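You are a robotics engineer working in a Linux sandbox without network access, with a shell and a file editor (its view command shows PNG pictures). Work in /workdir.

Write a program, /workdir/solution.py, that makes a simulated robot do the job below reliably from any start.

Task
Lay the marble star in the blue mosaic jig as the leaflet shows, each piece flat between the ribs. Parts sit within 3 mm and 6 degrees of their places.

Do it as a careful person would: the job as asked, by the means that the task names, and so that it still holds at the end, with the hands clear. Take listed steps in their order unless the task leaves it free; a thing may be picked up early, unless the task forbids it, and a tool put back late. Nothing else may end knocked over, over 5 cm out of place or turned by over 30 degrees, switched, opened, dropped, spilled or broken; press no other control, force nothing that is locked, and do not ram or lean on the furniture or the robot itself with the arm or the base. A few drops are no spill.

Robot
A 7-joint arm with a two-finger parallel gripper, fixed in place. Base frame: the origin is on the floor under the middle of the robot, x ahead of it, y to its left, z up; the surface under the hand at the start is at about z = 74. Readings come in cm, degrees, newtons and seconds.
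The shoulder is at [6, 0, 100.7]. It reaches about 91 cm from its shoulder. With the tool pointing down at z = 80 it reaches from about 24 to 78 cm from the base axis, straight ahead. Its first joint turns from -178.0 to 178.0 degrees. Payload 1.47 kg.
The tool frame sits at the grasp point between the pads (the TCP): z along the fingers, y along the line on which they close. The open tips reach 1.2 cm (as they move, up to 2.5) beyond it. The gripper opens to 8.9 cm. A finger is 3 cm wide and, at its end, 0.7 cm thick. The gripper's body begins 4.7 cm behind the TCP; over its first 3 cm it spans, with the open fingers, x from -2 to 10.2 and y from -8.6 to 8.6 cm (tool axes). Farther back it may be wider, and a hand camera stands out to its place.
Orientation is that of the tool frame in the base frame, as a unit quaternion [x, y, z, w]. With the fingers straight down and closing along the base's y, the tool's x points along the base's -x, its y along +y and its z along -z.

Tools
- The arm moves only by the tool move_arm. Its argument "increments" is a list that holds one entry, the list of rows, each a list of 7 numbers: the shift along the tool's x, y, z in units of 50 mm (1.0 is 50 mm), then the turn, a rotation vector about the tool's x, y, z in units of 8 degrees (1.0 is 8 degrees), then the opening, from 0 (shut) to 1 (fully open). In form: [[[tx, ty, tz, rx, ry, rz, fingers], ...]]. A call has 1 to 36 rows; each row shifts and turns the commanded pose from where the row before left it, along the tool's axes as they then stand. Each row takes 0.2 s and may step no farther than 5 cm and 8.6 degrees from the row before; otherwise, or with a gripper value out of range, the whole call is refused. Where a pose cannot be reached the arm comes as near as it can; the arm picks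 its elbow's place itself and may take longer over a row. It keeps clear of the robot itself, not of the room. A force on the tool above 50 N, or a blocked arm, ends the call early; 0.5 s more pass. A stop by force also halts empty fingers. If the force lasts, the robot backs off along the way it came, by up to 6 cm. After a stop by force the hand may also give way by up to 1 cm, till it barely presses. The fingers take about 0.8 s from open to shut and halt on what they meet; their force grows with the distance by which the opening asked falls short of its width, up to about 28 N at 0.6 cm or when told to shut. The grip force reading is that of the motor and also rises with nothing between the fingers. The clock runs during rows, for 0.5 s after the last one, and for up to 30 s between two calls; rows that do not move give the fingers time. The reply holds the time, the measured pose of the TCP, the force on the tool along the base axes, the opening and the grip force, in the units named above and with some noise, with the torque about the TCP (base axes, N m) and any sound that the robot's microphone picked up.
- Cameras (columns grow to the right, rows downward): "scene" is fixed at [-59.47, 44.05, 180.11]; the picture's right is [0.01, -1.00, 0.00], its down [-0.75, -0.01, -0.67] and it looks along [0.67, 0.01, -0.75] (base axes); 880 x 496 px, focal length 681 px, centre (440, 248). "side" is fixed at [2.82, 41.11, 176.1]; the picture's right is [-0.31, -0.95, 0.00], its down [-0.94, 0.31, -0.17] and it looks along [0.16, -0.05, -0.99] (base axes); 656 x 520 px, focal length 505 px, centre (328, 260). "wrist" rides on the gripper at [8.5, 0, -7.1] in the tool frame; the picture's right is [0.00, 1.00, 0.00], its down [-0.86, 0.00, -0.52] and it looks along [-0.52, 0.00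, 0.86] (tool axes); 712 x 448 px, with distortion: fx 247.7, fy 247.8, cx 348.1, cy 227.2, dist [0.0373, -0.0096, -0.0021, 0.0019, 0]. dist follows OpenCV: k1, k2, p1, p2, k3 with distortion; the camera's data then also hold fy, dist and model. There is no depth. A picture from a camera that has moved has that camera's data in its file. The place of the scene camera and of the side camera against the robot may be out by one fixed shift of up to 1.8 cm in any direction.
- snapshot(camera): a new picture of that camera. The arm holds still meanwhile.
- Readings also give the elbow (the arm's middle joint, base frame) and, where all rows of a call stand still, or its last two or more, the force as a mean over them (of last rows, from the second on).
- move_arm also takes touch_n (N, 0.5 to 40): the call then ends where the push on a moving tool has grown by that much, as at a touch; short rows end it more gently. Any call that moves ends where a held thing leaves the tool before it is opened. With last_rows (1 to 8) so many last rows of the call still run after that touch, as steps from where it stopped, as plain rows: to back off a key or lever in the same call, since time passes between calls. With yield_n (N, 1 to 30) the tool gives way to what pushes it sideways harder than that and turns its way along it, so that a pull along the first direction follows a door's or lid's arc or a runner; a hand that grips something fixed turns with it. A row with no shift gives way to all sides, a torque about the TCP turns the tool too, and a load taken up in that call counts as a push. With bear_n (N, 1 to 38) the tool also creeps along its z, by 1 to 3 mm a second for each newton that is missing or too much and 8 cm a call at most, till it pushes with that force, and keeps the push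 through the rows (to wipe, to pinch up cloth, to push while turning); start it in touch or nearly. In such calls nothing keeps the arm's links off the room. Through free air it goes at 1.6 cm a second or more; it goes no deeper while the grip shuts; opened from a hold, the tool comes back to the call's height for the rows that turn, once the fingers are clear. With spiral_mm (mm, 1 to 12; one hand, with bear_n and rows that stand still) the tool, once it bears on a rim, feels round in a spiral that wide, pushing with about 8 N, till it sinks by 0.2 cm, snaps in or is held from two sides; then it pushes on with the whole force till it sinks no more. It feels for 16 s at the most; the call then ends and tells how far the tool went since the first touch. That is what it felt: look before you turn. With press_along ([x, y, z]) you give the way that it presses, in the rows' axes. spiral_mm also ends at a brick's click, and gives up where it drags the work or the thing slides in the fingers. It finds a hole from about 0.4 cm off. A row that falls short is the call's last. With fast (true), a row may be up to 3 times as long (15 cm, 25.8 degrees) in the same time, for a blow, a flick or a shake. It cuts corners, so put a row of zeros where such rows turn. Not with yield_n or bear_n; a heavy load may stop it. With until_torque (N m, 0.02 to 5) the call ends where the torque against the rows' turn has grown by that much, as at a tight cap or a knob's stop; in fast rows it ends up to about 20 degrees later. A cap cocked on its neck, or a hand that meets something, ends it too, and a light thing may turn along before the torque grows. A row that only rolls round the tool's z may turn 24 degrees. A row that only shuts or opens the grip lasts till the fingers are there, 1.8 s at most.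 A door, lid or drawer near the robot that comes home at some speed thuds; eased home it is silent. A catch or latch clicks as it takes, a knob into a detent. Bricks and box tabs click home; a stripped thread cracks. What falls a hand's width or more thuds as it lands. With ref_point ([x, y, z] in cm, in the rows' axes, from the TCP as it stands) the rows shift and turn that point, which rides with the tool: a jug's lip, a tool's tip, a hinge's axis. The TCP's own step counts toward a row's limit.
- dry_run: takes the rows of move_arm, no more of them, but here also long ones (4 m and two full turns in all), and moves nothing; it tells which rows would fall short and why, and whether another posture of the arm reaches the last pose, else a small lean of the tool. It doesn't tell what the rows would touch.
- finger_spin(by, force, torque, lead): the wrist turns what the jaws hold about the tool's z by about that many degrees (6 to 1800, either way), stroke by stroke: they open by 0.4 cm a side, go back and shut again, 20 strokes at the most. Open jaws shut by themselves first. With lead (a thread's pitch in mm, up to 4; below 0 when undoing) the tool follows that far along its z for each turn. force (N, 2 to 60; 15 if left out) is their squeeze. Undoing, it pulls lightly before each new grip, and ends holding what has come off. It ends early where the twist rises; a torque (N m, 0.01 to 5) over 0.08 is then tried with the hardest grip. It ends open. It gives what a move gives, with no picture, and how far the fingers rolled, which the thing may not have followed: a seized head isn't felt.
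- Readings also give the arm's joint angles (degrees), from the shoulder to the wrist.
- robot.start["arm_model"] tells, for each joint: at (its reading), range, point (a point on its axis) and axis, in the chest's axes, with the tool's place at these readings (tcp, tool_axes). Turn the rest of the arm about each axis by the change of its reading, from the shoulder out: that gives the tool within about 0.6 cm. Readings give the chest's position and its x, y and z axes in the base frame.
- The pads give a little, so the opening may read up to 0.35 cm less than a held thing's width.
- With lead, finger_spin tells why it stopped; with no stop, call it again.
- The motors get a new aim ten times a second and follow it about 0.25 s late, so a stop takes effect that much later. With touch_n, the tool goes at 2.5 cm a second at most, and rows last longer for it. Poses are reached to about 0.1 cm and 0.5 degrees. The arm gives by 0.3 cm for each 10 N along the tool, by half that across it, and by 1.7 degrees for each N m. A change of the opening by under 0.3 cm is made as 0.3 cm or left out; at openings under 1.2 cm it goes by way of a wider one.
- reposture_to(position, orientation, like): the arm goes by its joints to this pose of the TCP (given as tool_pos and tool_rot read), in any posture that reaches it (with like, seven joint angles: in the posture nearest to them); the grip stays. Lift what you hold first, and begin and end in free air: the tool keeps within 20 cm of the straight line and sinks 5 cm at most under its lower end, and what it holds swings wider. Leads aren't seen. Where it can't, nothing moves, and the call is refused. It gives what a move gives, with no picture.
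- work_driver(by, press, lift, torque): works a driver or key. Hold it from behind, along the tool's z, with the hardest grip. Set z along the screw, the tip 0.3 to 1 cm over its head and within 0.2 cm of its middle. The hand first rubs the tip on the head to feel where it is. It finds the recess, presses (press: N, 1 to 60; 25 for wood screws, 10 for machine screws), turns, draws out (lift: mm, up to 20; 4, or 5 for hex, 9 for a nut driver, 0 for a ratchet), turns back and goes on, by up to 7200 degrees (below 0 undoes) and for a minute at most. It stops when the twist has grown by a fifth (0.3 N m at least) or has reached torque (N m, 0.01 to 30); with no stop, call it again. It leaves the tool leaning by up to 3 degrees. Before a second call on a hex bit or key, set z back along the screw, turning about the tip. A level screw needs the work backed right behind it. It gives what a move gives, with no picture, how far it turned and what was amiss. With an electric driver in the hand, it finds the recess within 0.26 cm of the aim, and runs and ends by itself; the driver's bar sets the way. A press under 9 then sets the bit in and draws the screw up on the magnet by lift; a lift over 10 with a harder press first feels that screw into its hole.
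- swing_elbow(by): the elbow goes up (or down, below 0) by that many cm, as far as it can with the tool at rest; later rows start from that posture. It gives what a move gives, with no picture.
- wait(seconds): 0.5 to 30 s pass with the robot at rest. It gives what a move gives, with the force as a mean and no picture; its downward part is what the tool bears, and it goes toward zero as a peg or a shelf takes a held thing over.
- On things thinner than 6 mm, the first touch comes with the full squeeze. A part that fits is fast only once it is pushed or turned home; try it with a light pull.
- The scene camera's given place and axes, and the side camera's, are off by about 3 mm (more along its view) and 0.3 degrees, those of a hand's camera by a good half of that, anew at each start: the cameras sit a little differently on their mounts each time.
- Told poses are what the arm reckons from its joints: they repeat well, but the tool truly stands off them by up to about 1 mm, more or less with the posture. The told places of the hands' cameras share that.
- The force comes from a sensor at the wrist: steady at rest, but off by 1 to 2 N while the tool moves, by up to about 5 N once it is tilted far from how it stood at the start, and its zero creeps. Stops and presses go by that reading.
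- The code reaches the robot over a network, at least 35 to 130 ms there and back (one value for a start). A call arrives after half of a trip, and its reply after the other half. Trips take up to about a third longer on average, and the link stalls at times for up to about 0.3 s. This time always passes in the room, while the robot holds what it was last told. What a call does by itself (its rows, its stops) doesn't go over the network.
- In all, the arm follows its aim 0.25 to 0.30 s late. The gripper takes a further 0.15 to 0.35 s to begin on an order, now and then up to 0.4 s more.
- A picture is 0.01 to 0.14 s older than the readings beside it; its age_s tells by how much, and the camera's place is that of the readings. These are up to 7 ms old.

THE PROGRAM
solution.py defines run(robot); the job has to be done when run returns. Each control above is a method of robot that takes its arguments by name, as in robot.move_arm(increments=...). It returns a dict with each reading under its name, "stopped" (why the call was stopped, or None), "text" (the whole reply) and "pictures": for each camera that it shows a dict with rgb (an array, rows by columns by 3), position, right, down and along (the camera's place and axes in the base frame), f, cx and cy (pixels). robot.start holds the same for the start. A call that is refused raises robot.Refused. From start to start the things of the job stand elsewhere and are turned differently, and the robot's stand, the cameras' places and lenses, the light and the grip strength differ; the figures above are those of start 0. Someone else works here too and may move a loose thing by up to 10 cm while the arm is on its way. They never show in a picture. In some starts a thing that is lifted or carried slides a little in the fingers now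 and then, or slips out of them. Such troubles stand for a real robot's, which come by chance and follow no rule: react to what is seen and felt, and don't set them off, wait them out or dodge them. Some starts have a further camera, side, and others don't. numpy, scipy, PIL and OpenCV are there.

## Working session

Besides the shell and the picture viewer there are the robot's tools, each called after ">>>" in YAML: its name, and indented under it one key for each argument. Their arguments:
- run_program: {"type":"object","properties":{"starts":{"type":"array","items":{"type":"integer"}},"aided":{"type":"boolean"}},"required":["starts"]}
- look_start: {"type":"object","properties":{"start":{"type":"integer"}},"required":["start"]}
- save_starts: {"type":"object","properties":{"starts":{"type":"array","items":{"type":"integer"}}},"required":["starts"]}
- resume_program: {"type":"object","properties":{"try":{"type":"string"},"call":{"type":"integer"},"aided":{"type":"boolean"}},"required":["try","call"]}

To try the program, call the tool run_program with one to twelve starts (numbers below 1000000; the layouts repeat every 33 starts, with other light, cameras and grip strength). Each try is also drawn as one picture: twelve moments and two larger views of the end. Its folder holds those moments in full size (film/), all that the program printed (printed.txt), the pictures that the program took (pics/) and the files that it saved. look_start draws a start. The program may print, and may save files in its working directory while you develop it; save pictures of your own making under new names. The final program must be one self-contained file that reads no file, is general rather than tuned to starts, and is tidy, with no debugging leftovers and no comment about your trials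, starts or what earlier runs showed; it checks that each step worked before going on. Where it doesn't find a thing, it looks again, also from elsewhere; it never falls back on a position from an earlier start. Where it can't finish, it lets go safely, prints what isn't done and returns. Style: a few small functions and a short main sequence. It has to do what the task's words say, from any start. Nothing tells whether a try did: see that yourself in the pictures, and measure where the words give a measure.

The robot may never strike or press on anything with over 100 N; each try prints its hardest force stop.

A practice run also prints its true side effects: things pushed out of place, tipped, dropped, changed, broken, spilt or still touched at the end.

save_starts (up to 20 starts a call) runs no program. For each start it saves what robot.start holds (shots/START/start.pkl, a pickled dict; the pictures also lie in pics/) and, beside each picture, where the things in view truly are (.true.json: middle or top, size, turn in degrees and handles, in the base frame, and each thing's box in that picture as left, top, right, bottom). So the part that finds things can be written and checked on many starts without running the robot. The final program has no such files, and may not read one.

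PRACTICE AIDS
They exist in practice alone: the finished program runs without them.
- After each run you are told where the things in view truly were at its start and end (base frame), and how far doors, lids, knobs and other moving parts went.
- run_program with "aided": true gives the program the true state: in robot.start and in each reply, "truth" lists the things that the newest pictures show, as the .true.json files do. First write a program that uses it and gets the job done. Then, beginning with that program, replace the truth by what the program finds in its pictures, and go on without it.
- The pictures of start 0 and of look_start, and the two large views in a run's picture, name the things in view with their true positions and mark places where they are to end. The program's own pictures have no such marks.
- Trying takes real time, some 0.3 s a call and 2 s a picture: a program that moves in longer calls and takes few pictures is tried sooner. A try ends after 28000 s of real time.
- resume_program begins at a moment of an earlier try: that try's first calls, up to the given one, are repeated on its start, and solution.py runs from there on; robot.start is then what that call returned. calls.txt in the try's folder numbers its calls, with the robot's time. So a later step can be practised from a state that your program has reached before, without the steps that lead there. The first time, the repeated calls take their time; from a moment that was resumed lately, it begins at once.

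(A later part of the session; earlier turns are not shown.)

```bash
cd /workdir && ls && N=26 python rep.py 016 | head -150; wc -l src/*.py
```

```text
base.py
build.sh
conv.py
dv.py
ed.py
fallen.py
grid.py
jiggeo.py
mont.py
pics
rep.py
rep2.py
runs
shots
solution.py
src
src_v1
start0
t_b.py
t_bev.py
t_close.py
t_close2.py
t_col.py
t_d.py
t_det.py
t_det2.py
t_dr.py
t_e.py
t_f.py
t_fa.py
t_fb.py
t_fc.py
t_fl.py
t_g.py
t_h.py
t_i.py
t_j.py
t_k.py
t_lay.py
t_leaf.py
t_p.py
t_p2.py
t_p3.py
t_pb.py
t_s.py
t_tr.py
t_x.py
tt.py
util.py
v
== 016_start30
  [12] lugs 0.46875 0.0
  [22] survey [(b25,66:0.51 g56,7:0.42 b63,14:0.39 b65,16:0.36 n>.65: 15
  [33] sight [0. 0. 0.43] tilt 0.2 [1. 0.83 0.73 nan]
  [41] plan None
  [41] rake [46.91 63.56 77.49 0. 20. ] [-5.33 -2.74 0. 0. 0. ] 0.6365216359494439 0.6365216359494439
  [47] examine green [39.8 57.98 75.8 ] (([42.3 , 58.13, 75.8 ]), 150.7, 0, 0.8)
  [47] plan (22.5, ([1.85, 0.77]), 1.1, 5.33, False)
  [50] putback [28.05 56.35 74. ] False
  [55] stray [28.07 56.4 ]
  [66] sight [0.01 0. 0.4 ] tilt 0.2 [0.97 1. nan 0.83]
  [89] plan (22.5, ([-1.85, -0.77]), 1.1, 6.46, False)
  [92] putback [28.55 30.35 74. ] False
  [97] stray [28.63 30.51]
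  [125] stray [27.3 40.73]
  [168] lower [-0. -0.11 -0.01] None
  [215] sight [-0.01 0. 0.37] tilt 0.3 [0.97 nan 0.94]
  [225] examine white [32.82 63.53 75.8 ] (([36.26, 68.51, 75.8 ]), 125.6, 0, 0.87)
  [229] plan None
  [229] rake [37.97 73.59 77.51 0. 25. ] [ 1.02 -8.88 0. 0. 0. ] 6.57038032948116 5.170224618895315
  [238] examine white [37.32 59.68 75.8 ] (([37.03, 62.72, 75.8 ]), 102.7, 0, 0.88)
  [255] plan None
  [255] rake [73.7 39.75 77.48 0. 20. ] [-8.6 -0.06 0. 0. 0. ] -0.30870598628375356 -0.30870598628375356
  [257] plan None
  [257] rake [73.71 39.74 77.48 0. 20. ] [-8.59 -0.06 0. 0. 0. ] -0.3096613693827792 -0.3096613693827792
  [259] plan None
  [259] rake [73.69 39.73 77.48 0. 20. ] [-8.58 -0.06 0. 0. 0. ] -0.29542858597554167 -0.29542858597554167
  [261] plan None
  ...
  M 9 find_jig/measure_jig/travel 11.6 [49.06, 43.11, 84.17] w8.88 g0.1 F[-0.4, 0.1, 0.1]   ['out of reach, approached as far as the arm can: row 2 (row 2: joint 1 at its end
  M 43 rake/sink 84.8 [46.91, 63.49, 78.2] w2.0 g0.1 F[0.0, 0.1, -0.3]  stopped in row 8: the force on the tool changed by as much as was asked; the commanded pose now lies o
  M 53 bring/put_back/sink 110.0 [26.13, 56.24, 77.14] w3.4 g27.9 F[-0.1, 0.1, 0.1]  stopped in row 26: the force on the tool changed by as much as was asked; the commanded p
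  M 95 bring/put_back/sink 191.8 [30.25, 29.27, 77.24] w3.4 g28.1 F[0.3, 0.3, 0.0]  stopped in row 25: the force on the tool changed by as much as was asked; the commanded po
  M 125 bring/carry 244.4 [27.27, 40.54, 80.78] w2.59 g0.3 F[0.5, 0.4, 0.0]  stopped in row 4: the held thing left the tool; the commanded pose is now the measured one 
== 016_start32
  [12] lugs 0.45 0.0
  [19] survey [(b49,32:0.64 b55,-11:0.58 g34,-30:0.39 b44,-29:0.37 n>.65: 14
  [174] sight [0.01 0.01 0.26] tilt 0.3 [0.94 nan 1. ]
  [206] lower [-0.05 0.02 -0.04] stopped in row 8: 
  [221] lower [-0. -0.03 -0.06] stopped in row 8: 
  [295] real s 375 cpu 18
  M 206 bring/lower/sink 353.1 [50.31, -2.8, 79.08] w3.32 g27.7 F[-0.3, 0.7, 0.2]  stopped in row 8: the force on the tool changed by as much as was asked; the commanded pose
  M 221 bring/lower/sink 379.9 [43.02, 4.57, 79.06] w3.32 g27.5 F[-0.1, 0.8, 0.0]  stopped in row 8: the force on the tool changed by as much as was asked; the commanded pose
== 016_start52
  [12] lugs 0.3875 0.0
  [18] survey [(g35,-30:0.4 n>.65: 15
  [67] plan (-22.5, ([0., 0.]), 1.1, 4.41, True)
  [123] sight [ 0.03 -0.03 0.38] tilt 0.2 [0.97 1. 0.9 nan]
  [152] plan (135.0, ([-0.58, 2.25]), 1.1, 6.0, False)
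  [155] putback [60.89 20.51 74. ] False
  [157] stray [60.67 20.97]
  [161] examine white [60.67 20.97 76.6 ] (([61.84, 20. , 75.19]), -85.1, 90, 0.7)
  [161] plan (-135.04024386040962, ([0.56, 0. ]), 1.11, 4.72, False)
  [164] putback [60.89 20.51 74. ] True
  [169] stray [59.66 20.42]
  [277] stray [42.97 6.18]
  [282] examine black [42.97 6.18 76.6 ] (([44.2 , 11. , 76.71]), -1.6, 2, 0.79)
  [286] examine black [44.2 11. 76.71] (([44.14, 11.06, 76.65]), 178.5, 4, 0.6)
  [288] feel black 0.272
  [302] examine black [ 47.57 -29.33 75.8 ] None
  [306] examine black [ 44.14 -29.17 75.8 ] None
  [325] inspect green 1.0
  [327] inspect red 1.0
  [329] inspect white 1.0
  [331] inspect white 1.0
  [335] real s 424 cpu 24
  M 157 bring/put_back/carry/travel 267.2 [62.1, 22.82, 81.65] w3.37 g0.0 F[0.6, 0.1, 0.1]  stopped in row 6: the held thing left the tool; the commanded pose is now the meas
  M 167 bring/put_back/sink 290.2 [57.92, 19.39, 78.84] w1.82 g27.3 F[0.5, 0.4, -0.1]  stopped in row 16: the force on the tool changed by as much as was asked; the commanded
  M 277 bring/carry/travel 476.3 [43.77, 11.14, 80.83] w4.16 g0.0 F[0.6, 0.6, 0.0]  stopped in row 15: the held thing left the tool; the commanded pose is now the measured on
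== 016_start53
  [12] lugs 0.3875 0.0
  [19] survey [(b7,52:0.6 w10,58:0.58 g49,14:0.42 n>.65: 14
  [154] plan None
  [154] rake [26.07 77.17 77.51 0. 25. ] [ 0.07 -9.68 0. 0. 0. ] 11.925979345452593 11.654823830783814
  [161] examine white [24.65 63.77 75.8 ] (([25.29, 65.66, 75.8 ]), 5.0, 0, 0.78)
  [289] real s 376 cpu 19
== 016_start54
  [12] lugs 0.39375 0.0
  [19] survey [(g42,14:0.54 b48,21:0.38 n>.65: 16
  [152] plan None
  [152] rake [22.62 77.86 77.5 0. 25. ] [-1.73 -8.1 0. 0. 0. ] 4.221098017168698 4.221098017168698
  [160] examine white [19.28 64.88 75.8 ] (([20.13, 67.89, 75.8 ]), 4.2, 0, 0.91)
  [290] real s 381 cpu 19
== 016_start55
  [12] lugs 0.40625 0.0
  [19] survey [(b20,63:0.63 g53,11:0.42 b61,20:0.41 r69,27:0.38 b59,18:0.38 n>.65: 15
  [56] plan None
  [56] rake [63.95 48.34 77.4 0. 20. ] [-5.2 -2.41 0. 0. 0. ] 3.144714325559421 3.144714325559421
  [62] examine green [56.1 43.72 75.8 ] (([57.25, 43.56, 75.8 ]), 144.9, 0, 0.82)
  [126] plan None
  [126] rake [42.8 70.04 77.39 0. 20. ] [-6.46 -4.08 0. 0. 0. ] 0.577820958986274 0.577820958986274
  [134] examine red [33.89 61.29 75.8 ] (([38.23, 62.58, 75.8 ]), 144.2, 0, 0.78)
  [176] stray [53.21 39.26]
  [201] stray [21.58 54.03]
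  [205] examine white [21.58 54.03 76.6 ] (([22.25, 54.37, 75.8 ]), 121.7, 0, 0.9)
  [220] plan None
  [220] rake [26.06 75.29 77.4 0. 20. ] [ 2.11 -7.83 0. 0. 0. ] 7.365455305972709 7.365455305972709
  [226] examine white [27.48 64.57 75.8 ] (([25.85, 66.05, 75.8 ]), -153.5, 0, 0.75)
  [226] plan (-45.0, ([0.48, 1.19]), 1.1, 4.49, False)
  [229] putback [30.07 61.82 74. ] False
  [234] stray [30.6 62.02]
  [317] plan None
  [317] rake [75.9 52.01 77.09 0. 60. ] [-6.2 -7.84 0. 0. 0. ] -0.6492431764680293 -0.6492431764680293
  [319] plan None
  [319] rake [75.88 52. 77.09 0. 60. ] [-6.2 -7.84 0. 0. 0. ] -0.6459722011529765 -0.6459722011529765
  [321] plan None
  [321] rake [75.88 52. 77.09 0. 60. ] [-6.2 -7.84 0. 0. 0. ] -0.6457287827566014 -0.6457287827566014
  [323] plan None
  [323] rake [75.88 51.99 77.09 0. 60. ] [-6.21 -7.84 0. 0. 0. ] -0.641112416302803 -0.641112416302803
  [325] plan None
  [325] rake [75.88 52. 77.09 0. 60. ] [-6.2 -7.84 0. 0. 0. ] -0.6473154571482869 -0.6473154571482869
  ...
  M 128 rake/sink 234.7 [42.77, 69.97, 77.77] w2.03 g0.0 F[0.0, -0.1, 0.1]  stopped in row 9: the force on the tool changed by as much as was asked; the commanded pose now li
  M 176 bring/carry/travel 319.1 [48.24, 39.99, 80.78] w2.54 g0.1 F[0.1, -0.2, -0.1]  stopped in row 5: the held thing left the tool; the commanded pose is now the measured o
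  M 201 bring/carry/travel 362.4 [26.48, 52.9, 80.93] w2.57 g0.0 F[0.1, 0.1, 0.0]  stopped in row 7: the held thing left the tool; the commanded pose is now the measured one 
  M 232 bring/put_back/sink 425.5 [30.64, 60.8, 76.89] w4.72 g27.5 F[0.1, -0.1, 0.0]  stopped in row 26: the force on the tool changed by as much as was asked; the commanded 
== 016_start57
  [12] lugs 0.475 0.0
  [18] survey [(g35,-30:0.54 b44,-29:0.4 n>.65: 16
  [44] grip 2.64 0.2 [0.6, -0.2, 0.1] depth 1.11
  [44] take failed 1.11
  [50] examine green [62.12 -8.25 75.8 ] (([59.27, -9.5 , 75.8 ]), 12.6, 0, 0.93)
  [141] lower [-0.01 -0. -0.06] stopped in row 8: 
  [147] plan None
  [147] rake [55.56 36.49 77.48 0. 20. ] [-2. -4.58 0. 0. 0. ] 11.617854470471338 11.617854470471338
  [153] examine red [50.72 29.83 75.8 ] (([50.39, 31.86, 75.8 ]), 144.9, 0, 0.9)
  [153] plan (157.5, ([-1.39, 0.57]), 1.1, 4.5, False)
  [156] putback [49.84 27.08 74. ] False
  [161] stray [49.85 27.15]
  [313] real s 394 cpu 19
  M 141 bring/lower/sink 243.2 [48.45, -0.08, 79.07] w3.39 g20.5 F[-0.1, 0.2, 0.5]  stopped in row 8: the force on the tool changed by as much as was asked; the commanded pos
  M 159 bring/put_back/sink 284.4 [50.64, 25.88, 77.16] w3.39 g27.8 F[0.3, 0.2, 0.5]  stopped in row 26: the force on the tool changed by as much as was asked; the commanded 
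== 016_start58
  [12] lugs 0.4 0.0
  [19] survey [(g34,-35:0.47 b44,-34:0.4 n>.65: 16
  [188] stray [57.4 20.19]
  [193] examine white [57.4 20.19 76.6 ] None
  [208] survey [b32,22:0.56 w57,20:0.6 n>.65: 5
  [235] survey [b32,22:0.48 b44,-34:0.39 b47,-34:0.38 w57,20:0.6 n>.65: 4
  [239] examine white [57.4 20.19 76.6 ] (([58.11, 21.16, 75.8 ]), 178.4, 0, 0.79)
  [322] real s 437 cpu 41
  M 188 bring/carry/travel 333.5 [54.52, 16.01, 80.97] w2.53 g0.1 F[-0.7, 0.2, -0.2]  stopped in row 5: the held thing left the tool; the commanded pose is now the measured o
== 016_start59
  [12] lugs 0.38125 0.0
  [19] survey [(r47,26:0.57 g40,-25:0.43 b49,-24:0.37 r63,-25:0.37 n>.65: 15
  [47] lower [ 0.03 0.01 -0.04] stopped in row 10: 
  [56] grip 2.6 0.0 [-0.2, 0.0, 0.0] depth 1.12
  [56] take failed 1.12
  [62] examine green [44.13 -7.84 75.8 ] (([ 53.45, -10.36, 75.8 ]), 167.7, 0, 0.89)
  [64] plan (-157.5, ([1.39, 0.57]), 1.1, 4.38, False)
   74 src/a_head.py
  231 src/b_view.py
  157 src/c_arm.py
  359 src/d_pieces.py
  573 src/e_job.py
   17 src/x_drop.py
   54 src/x_exp1.py
   28 src/x_exp2.py
   18 src/x_exp3.py
   12 src/x_exp4.py
   37 src/z_dev.py
 1560 total
```

```bash
cd /workdir && cat src/a_head.py src/b_view.py
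```

```text
"""Lay the marble star in the blue jig: green diamonds, red diamonds, white triangles, black squares.

Lengths are in cm, angles in degrees, forces in N. Poses are 4 x 4 matrices in the base frame.
"""
from contextlib import suppress
from copy import copy
from dataclasses import dataclass
from functools import cached_property
from itertools import product

import cv2
import numpy as np
from scipy.ndimage import gaussian_filter1d, map_coordinates
from scipy.optimize import least_squares
from scipy.spatial import ConvexHull
from scipy.spatial.transform import Rotation

TABLE = 74.0
THICK = 1.8                      # of every piece
STAR = 5.4                       # edge of the star, along the middle of a rib
RIM_IN, RIM_OUT = 9.13, 9.79     # half widths of the jig's rim
LUG = 2.4                        # size of the lugs by which the jig is screwed down
FLOOR, RIB, RIM = 0.8, 1.13, 1.2  # heights in the jig, over the table
FULL_OPEN, PAD = 8.89, 3.0       # the gripper's opening and the width of a finger


# ---------------------------------------------------------------- geometry

def wrap(angle, period=360.0):
    return (angle + period / 2) % period - period / 2


def unit(angle):
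    return np.array([np.cos(np.radians(angle)), np.sin(np.radians(angle)), 0.0])


def frame(xyz=(0, 0, 0), yaw=0.0, pitch=0.0, roll=0.0):
    pose = np.eye(4)
    pose[:3, :3] = Rotation.from_euler("ZYX", [yaw, pitch, roll], degrees=True).as_matrix()
    pose[:3, 3] = xyz
    return pose


def nudged(pose, step):
    """The pose shifted by step[:3] and turned by step[3:], both along its own axes."""
    change = frame(step[:3])
    change[:3, :3] = Rotation.from_rotvec(step[3:], degrees=True).as_matrix()
    return pose @ change


def apply(pose, points):
    return np.asarray(points, float) @ pose[:3, :3].T + pose[:3, 3]


def yaw_of(pose):
    return np.degrees(np.arctan2(pose[1, 0], pose[0, 0]))


def tilt_of(pose):
    return np.degrees(np.arccos(min(1.0, abs(pose[2, 2]))))


def flat_distance(a, b):
    return np.hypot(a[0] - b[0], a[1] - b[1])


def lattice(xs, ys, zs):
    return np.stack(np.meshgrid(xs, ys, zs, indexing="ij"), -1).reshape(-1, 3).astype(float)


def robust(errors, scale):
    """Lets errors beyond the scale count for little in a fit."""
    return scale * np.arcsinh(errors / scale)


# ---------------------------------------------------------------- pictures

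WOOD, BLUE, GREEN, RED, WHITE, GREY, BLACK, OTHER, HIDDEN = range(9)


def materials(rgb):
    """Labels each pixel by its colour and brightness against those of the table's wood."""
    r, g, b = np.moveaxis(np.log(cv2.GaussianBlur(rgb, (0, 0), 0.7) + 8), -1, 0)
    u, v, light = r - g, b - g, (r + g + b) / 3
    wood = (u > 0.03) & (u < 0.35) & (v < -0.1) & (light > 4.3)
    base = [np.median(x[wood]) for x in (u, v, light)] if wood.mean() > 0.02 else (0.17, -0.26, 5.0)
    u, v, light = u - base[0], v - base[1], light - base[2]
    return np.uint8(np.select(
        [(u < -0.34) & (v > 0.33), (u < -0.3) & (v < 0.25), u > 0.2, (abs(u) < 0.14) & (v < 0.13) & (light > -0.7),
         light < -0.4, (v > 0.13) & (light > 0.05), v > 0.13],
        [BLUE, GREEN, RED, WOOD, BLACK, WHITE, GREY], OTHER))


def told_pose(picture):
    u, _, vt = np.linalg.svd(np.array([picture[k] for k in ("right", "down", "along")]).T)
    pose = frame(picture["position"])
    pose[:3, :3] = u @ vt
    return pose


class View:
    """A picture with its camera."""

    def __init__(self, picture, pose):
        self.rgb = np.float32(picture["rgb"])
        self.pose = pose
        self.focal = np.array([picture["f"], picture.get("fy", picture["f"])])
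        self.centre = np.array([picture["cx"], picture["cy"]])
        self.dist = np.array(picture.get("dist", np.zeros(5)), float)
        self.labels = materials(self.rgb)
        self.clear = np.zeros(self.rgb.shape[:2], np.uint8)
        self.clear[3:-3, 3:-3] = 1

    def project(self, points, pose=None):
        pose = self.pose if pose is None else pose
        q = (points - pose[:3, 3]) @ pose[:3, :3]
        depth = np.maximum(q[..., 2], 1e-3)
        x, y = np.clip(q[..., 0] / depth, -2, 2), np.clip(q[..., 1] / depth, -2, 2)
        k1, k2, p1, p2, k3 = self.dist
        r = x * x + y * y
        gain = 1 + r * (k1 + r * (k2 + r * k3))
        return self.centre + self.focal * np.stack(
            [x * gain + 2 * p1 * x * y + p2 * (r + 2 * x * x),
             y * gain + p1 * (r + 2 * y * y) + 2 * p2 * x * y], -1)

    def hide(self, corners, margin=2):
        """Marks a convex body as standing in the way."""
        local = apply(np.linalg.inv(self.pose), corners)
        ahead = np.abs(local[:, :2]).max(1) < 2 * local[:, 2]
        if ahead.any():
            hull = cv2.convexHull(np.int32(self.project(corners[ahead]).round()))
            cv2.fillConvexPoly(self.clear, hull, 0)
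            cv2.polylines(self.clear, [hull], True, 0, 2 * margin)

    def without(self, bodies):
        """A copy of the view with these bodies hidden."""
        view = copy(self)
        view.clear = self.clear.copy()
        for corners in bodies:
            view.hide(corners)
        return view

    def sample(self, pixels):
        """Colours at the pixels (rows x columns x 2), and where they show the room."""
        pixels = np.float32(pixels)
        return (cv2.remap(self.rgb, pixels, None, cv2.INTER_CUBIC),
                cv2.remap(self.clear, pixels, None, cv2.INTER_NEAREST) > 0)

    def labels_at(self, points):
        pixels = np.int32(self.project(points).round())
        x, y = pixels[..., 0].clip(0, self.clear.shape[1] - 1), pixels[..., 1].clip(0, self.clear.shape[0] - 1)
        return np.where(self.clear[y, x], self.labels[y, x], HIDDEN)

    def from_above(self, grid, z):
        """The picture redrawn on a level grid at height z."""
        return self.sample(self.project(np.dstack([grid, np.full(grid.shape[:2], z)])))

    def profiles(self, points, normals, offsets):
        """Colours across edges: gives the pixels, their normals, the colours and which are usable."""
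        at = self.project(points)
        along = self.project(points + 0.01 * np.cross(normals, [0, 0, 1])) - at
        along /= np.linalg.norm(along, axis=1, keepdims=True) + 1e-9
        across = along[:, ::-1] * [-1, 1]
        across *= np.sign(np.sum((self.project(points + 0.01 * normals) - at) * across, 1))[:, None]
        line = at[:, None] + offsets[:, None] * across[:, None]
        colours, clear = zip(*(self.sample(line + k * along[:, None]) for k in (-1.5, -0.5, 0.5, 1.5)))
        return at, across, np.mean(colours, 0), np.all(clear, (0, 2))


def level_grid(centre, half, step):
    ticks = np.arange(-half, half + step / 2, step)
    return np.dstack(np.meshgrid(centre[0] + ticks, centre[1] + ticks))


def is_blue(rgb):
    r, g, b = np.moveaxis(rgb, -1, 0)
    return (r < 0.62 * b) & (g < 0.92 * b) & (g > 1.15 * r) & (b > 45)


def peaks(score, offsets):
    """For each row of the score: the offset of its peak, and its height (0 where it has none)."""
    rows, best = np.arange(len(score)), score.argmax(1)
    k = best.clip(1, len(offsets) - 2)
    a, b, c = score[rows, k - 1], score[rows, k], score[rows, k + 1]
    shift = np.clip((a - c) / (2 * (a - 2 * b + c) - 1e-9), -1, 1)
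    return offsets[k] + shift * (offsets[1] - offsets[0]), np.where(best == k, b, 0)


# ---------------------------------------------------------------- the jig

def spot_jig(view, centre, half):
    """Rough pose of the blue square in a view, and how much of it shows."""
    step = 0.3
    grid = level_grid(centre, half, step)
    rgb, clear = view.from_above(grid, TABLE + RIM)
    blue = np.float32(is_blue(rgb) & clear)
    local = level_grid((0, 0), 17, step)
    best = (0.0, None)
    for yaw in np.arange(-45, 45, 1.5):
        side = np.abs(local @ frame(yaw=yaw)[:2, :2]).max(2)
        inside, ring = side < RIM_OUT, (side >= RIM_OUT) & (side < RIM_OUT + 2)
        score = cv2.filter2D(blue, -1, np.float32(1.0 * inside - ring) / inside.sum(), borderType=cv2.BORDER_CONSTANT)
        k = np.unravel_index(score.argmax(), score.shape)
        if score[k] > best[0]:
            best = (score[k], frame([*grid[k], TABLE], yaw))
    return best


def jig_edges():
    """Points and normals in the jig's frame: outer rim edge (sort 0), inner rim edge (1), ribs (2)."""
    rows = []
    for angle in range(0, 360, 90):
        out = unit(angle)
        for t in np.linspace(-8.5, 8.5, 25):
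            rows.append((out * RIM_OUT + t * unit(angle + 90) + [0, 0, RIM], out, 0))
            rows.append((out * RIM_IN + t * unit(angle + 90) + [0, 0, RIM], -out, 1))
    for angle in range(0, 360, 45):
        for start, way in ((0, angle), (1, angle + 45), (1, angle - 45)):
            for t in np.linspace(0.2, 0.8, 5):
                rows.append((STAR * (start * unit(angle) + t * unit(way)) + [0, 0, RIB], unit(way + 90), 2))
    return [np.array(column) for column in zip(*rows)]


def match_jig(view, jig, search):
    """Finds the jig's edges near where they should be: (jig points, pixels, pixel normals)."""
    points, normals, sort = jig_edges()
    offsets = np.arange(-search - 2, search + 2.1, 0.25)
    at, across, colours, clear = view.profiles(apply(jig, points), normals @ jig[:3, :3].T, offsets)
    grey = np.log(colours.mean(2) + 10)
    slope = gaussian_filter1d(grey, 2, axis=1, order=1) * 4
    ridge = -gaussian_filter1d(grey, 3, axis=1, order=2) * 16
    score = np.choose(sort[:, None], [np.abs(slope), -slope, ridge])
    shift, strength = peaks(score[:, 8:-8], offsets[8:-8])
    good = clear & (strength > 0.02) & is_blue(np.where(sort[:, None] == 0, colours[:, 0], colours.mean(1)))
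    return points[good], (at + shift[:, None] * across)[good], across[good]


def fit_jig(views, jig):
    """Fits a nudge of the hand's camera on its mount (6 numbers) and the jig's x, y and yaw.

    Gives the jig's pose, the nudge and the share of the jig's edges that were found.
    """
    def moved(x):
        return nudged(jig, [x[6], x[7], 0, 0, 0, x[8]])

    def errors(x):
        return np.concatenate([np.sum((view.project(apply(moved(x), points), nudged(told, x[:6])) - pixels) * across, 1)
                               for view, told, (points, pixels, across) in zip(views, poses, matches)])

    x, spread, poses = np.zeros(9), np.r_[[0.3] * 6, 2, 2, 5], [view.pose for view in views]
    for search in (7, 5, 3, 2, 1.5):
        matches = [match_jig(view, moved(x), search) for view in views]
        x = least_squares(lambda x: np.r_[robust(errors(x), 0.3), 0.4 * x / spread], x, x_scale=spread).x
        for view, told in zip(views, poses):
            view.pose = nudged(told, x[:6])
    return moved(x), x[:6], np.sum(np.abs(errors(x)) < 0.5) / (len(views) * len(jig_edges()[0]))


def lug_share(views, jig):
    """How much blue there is where the lugs should be, at both ends of the jig's x axis."""
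    out = RIM_OUT + LUG * np.linspace(0.3, 0.9, 4)
    points = apply(jig, lattice(np.r_[out, -out], LUG * np.linspace(-0.4, 0.4, 5), [FLOOR]))
    return np.mean([view.labels_at(points) == BLUE for view in views])


# ---------------------------------------------------------------- the leaflets

SHEET_WIDTH, SHEET_HEIGHT, SHEET_LEAN = 42.0, 29.7, 30.0
UP_SHEET = frame(pitch=SHEET_LEAN)[:3, 2]


def spot_leaflets(views, jig, bearing):
    """The sheets that lean behind the jig. A sheet's frame lies in the middle of its foot, z up along it."""
    step, found = 0.5, []
    xs, ys, ups = np.arange(RIM_OUT + 2, 45, step), np.arange(-100, 70, step), (-1.0, 1.0, 3.0, 6.0, 9.0)
    half = round(SHEET_WIDTH / 2 / step)
    ends = np.r_[[-1] * 3, [1] * 3, [0] * (2 * half - 5), [1] * 3, [-1] * 3] / 6
    for yaw in bearing + np.arange(-50, 50, 2):
        if abs(wrap(yaw - yaw_of(jig), 90)) > 12:
            continue
        base = frame(jig[:3, 3], yaw)
        points = apply(base, lattice(xs, ys, [0]) + np.outer(ups, UP_SHEET)[:, None]).reshape(len(ups), len(xs), -1, 3)
        labels = np.array([view.labels_at(points) for view in views])
        seen = np.sum(labels != HIDDEN, 0)
        paper = np.sum((labels == WHITE) | (labels == GREY), 0) / np.maximum(seen, 1)
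        foot = cv2.blur((paper[1] - paper[0]) * (seen[0] > 0), (2 * half + 1, 3))
        score = foot + 0.4 * cv2.filter2D(paper[1:].mean(0), -1, ends[None]) * (foot > 0.25)
        found += [(score[i, j], base @ frame([xs[i], ys[j], 0], pitch=SHEET_LEAN))
                  for j, i in enumerate(score.argmax(0)) if score[i, j] > 0.45]
    sheets = []
    for _, pose in sorted(found, key=lambda f: -f[0]):
        if all(abs(apply(np.linalg.inv(sheet), pose[:3, 3])[1]) > SHEET_WIDTH - 4 for sheet in sheets):
            sheets.append(pose)
    return sheets


def sheet_points(sheet):
    return apply(sheet, lattice([0], np.linspace(-0.5, 0.5, 22) * SHEET_WIDTH, np.linspace(0, SHEET_HEIGHT, 16)))


def sheet_distance(sheet, points):
    """How far the points are from the sheet and from the room behind it."""
    x, y, _ = apply(np.linalg.inv(sheet), points).T
    over = points[:, 2] - TABLE - SHEET_HEIGHT * UP_SHEET[2]
    return np.linalg.norm(np.maximum(0, [-x, np.abs(y) - SHEET_WIDTH / 2, over]), axis=0)
```

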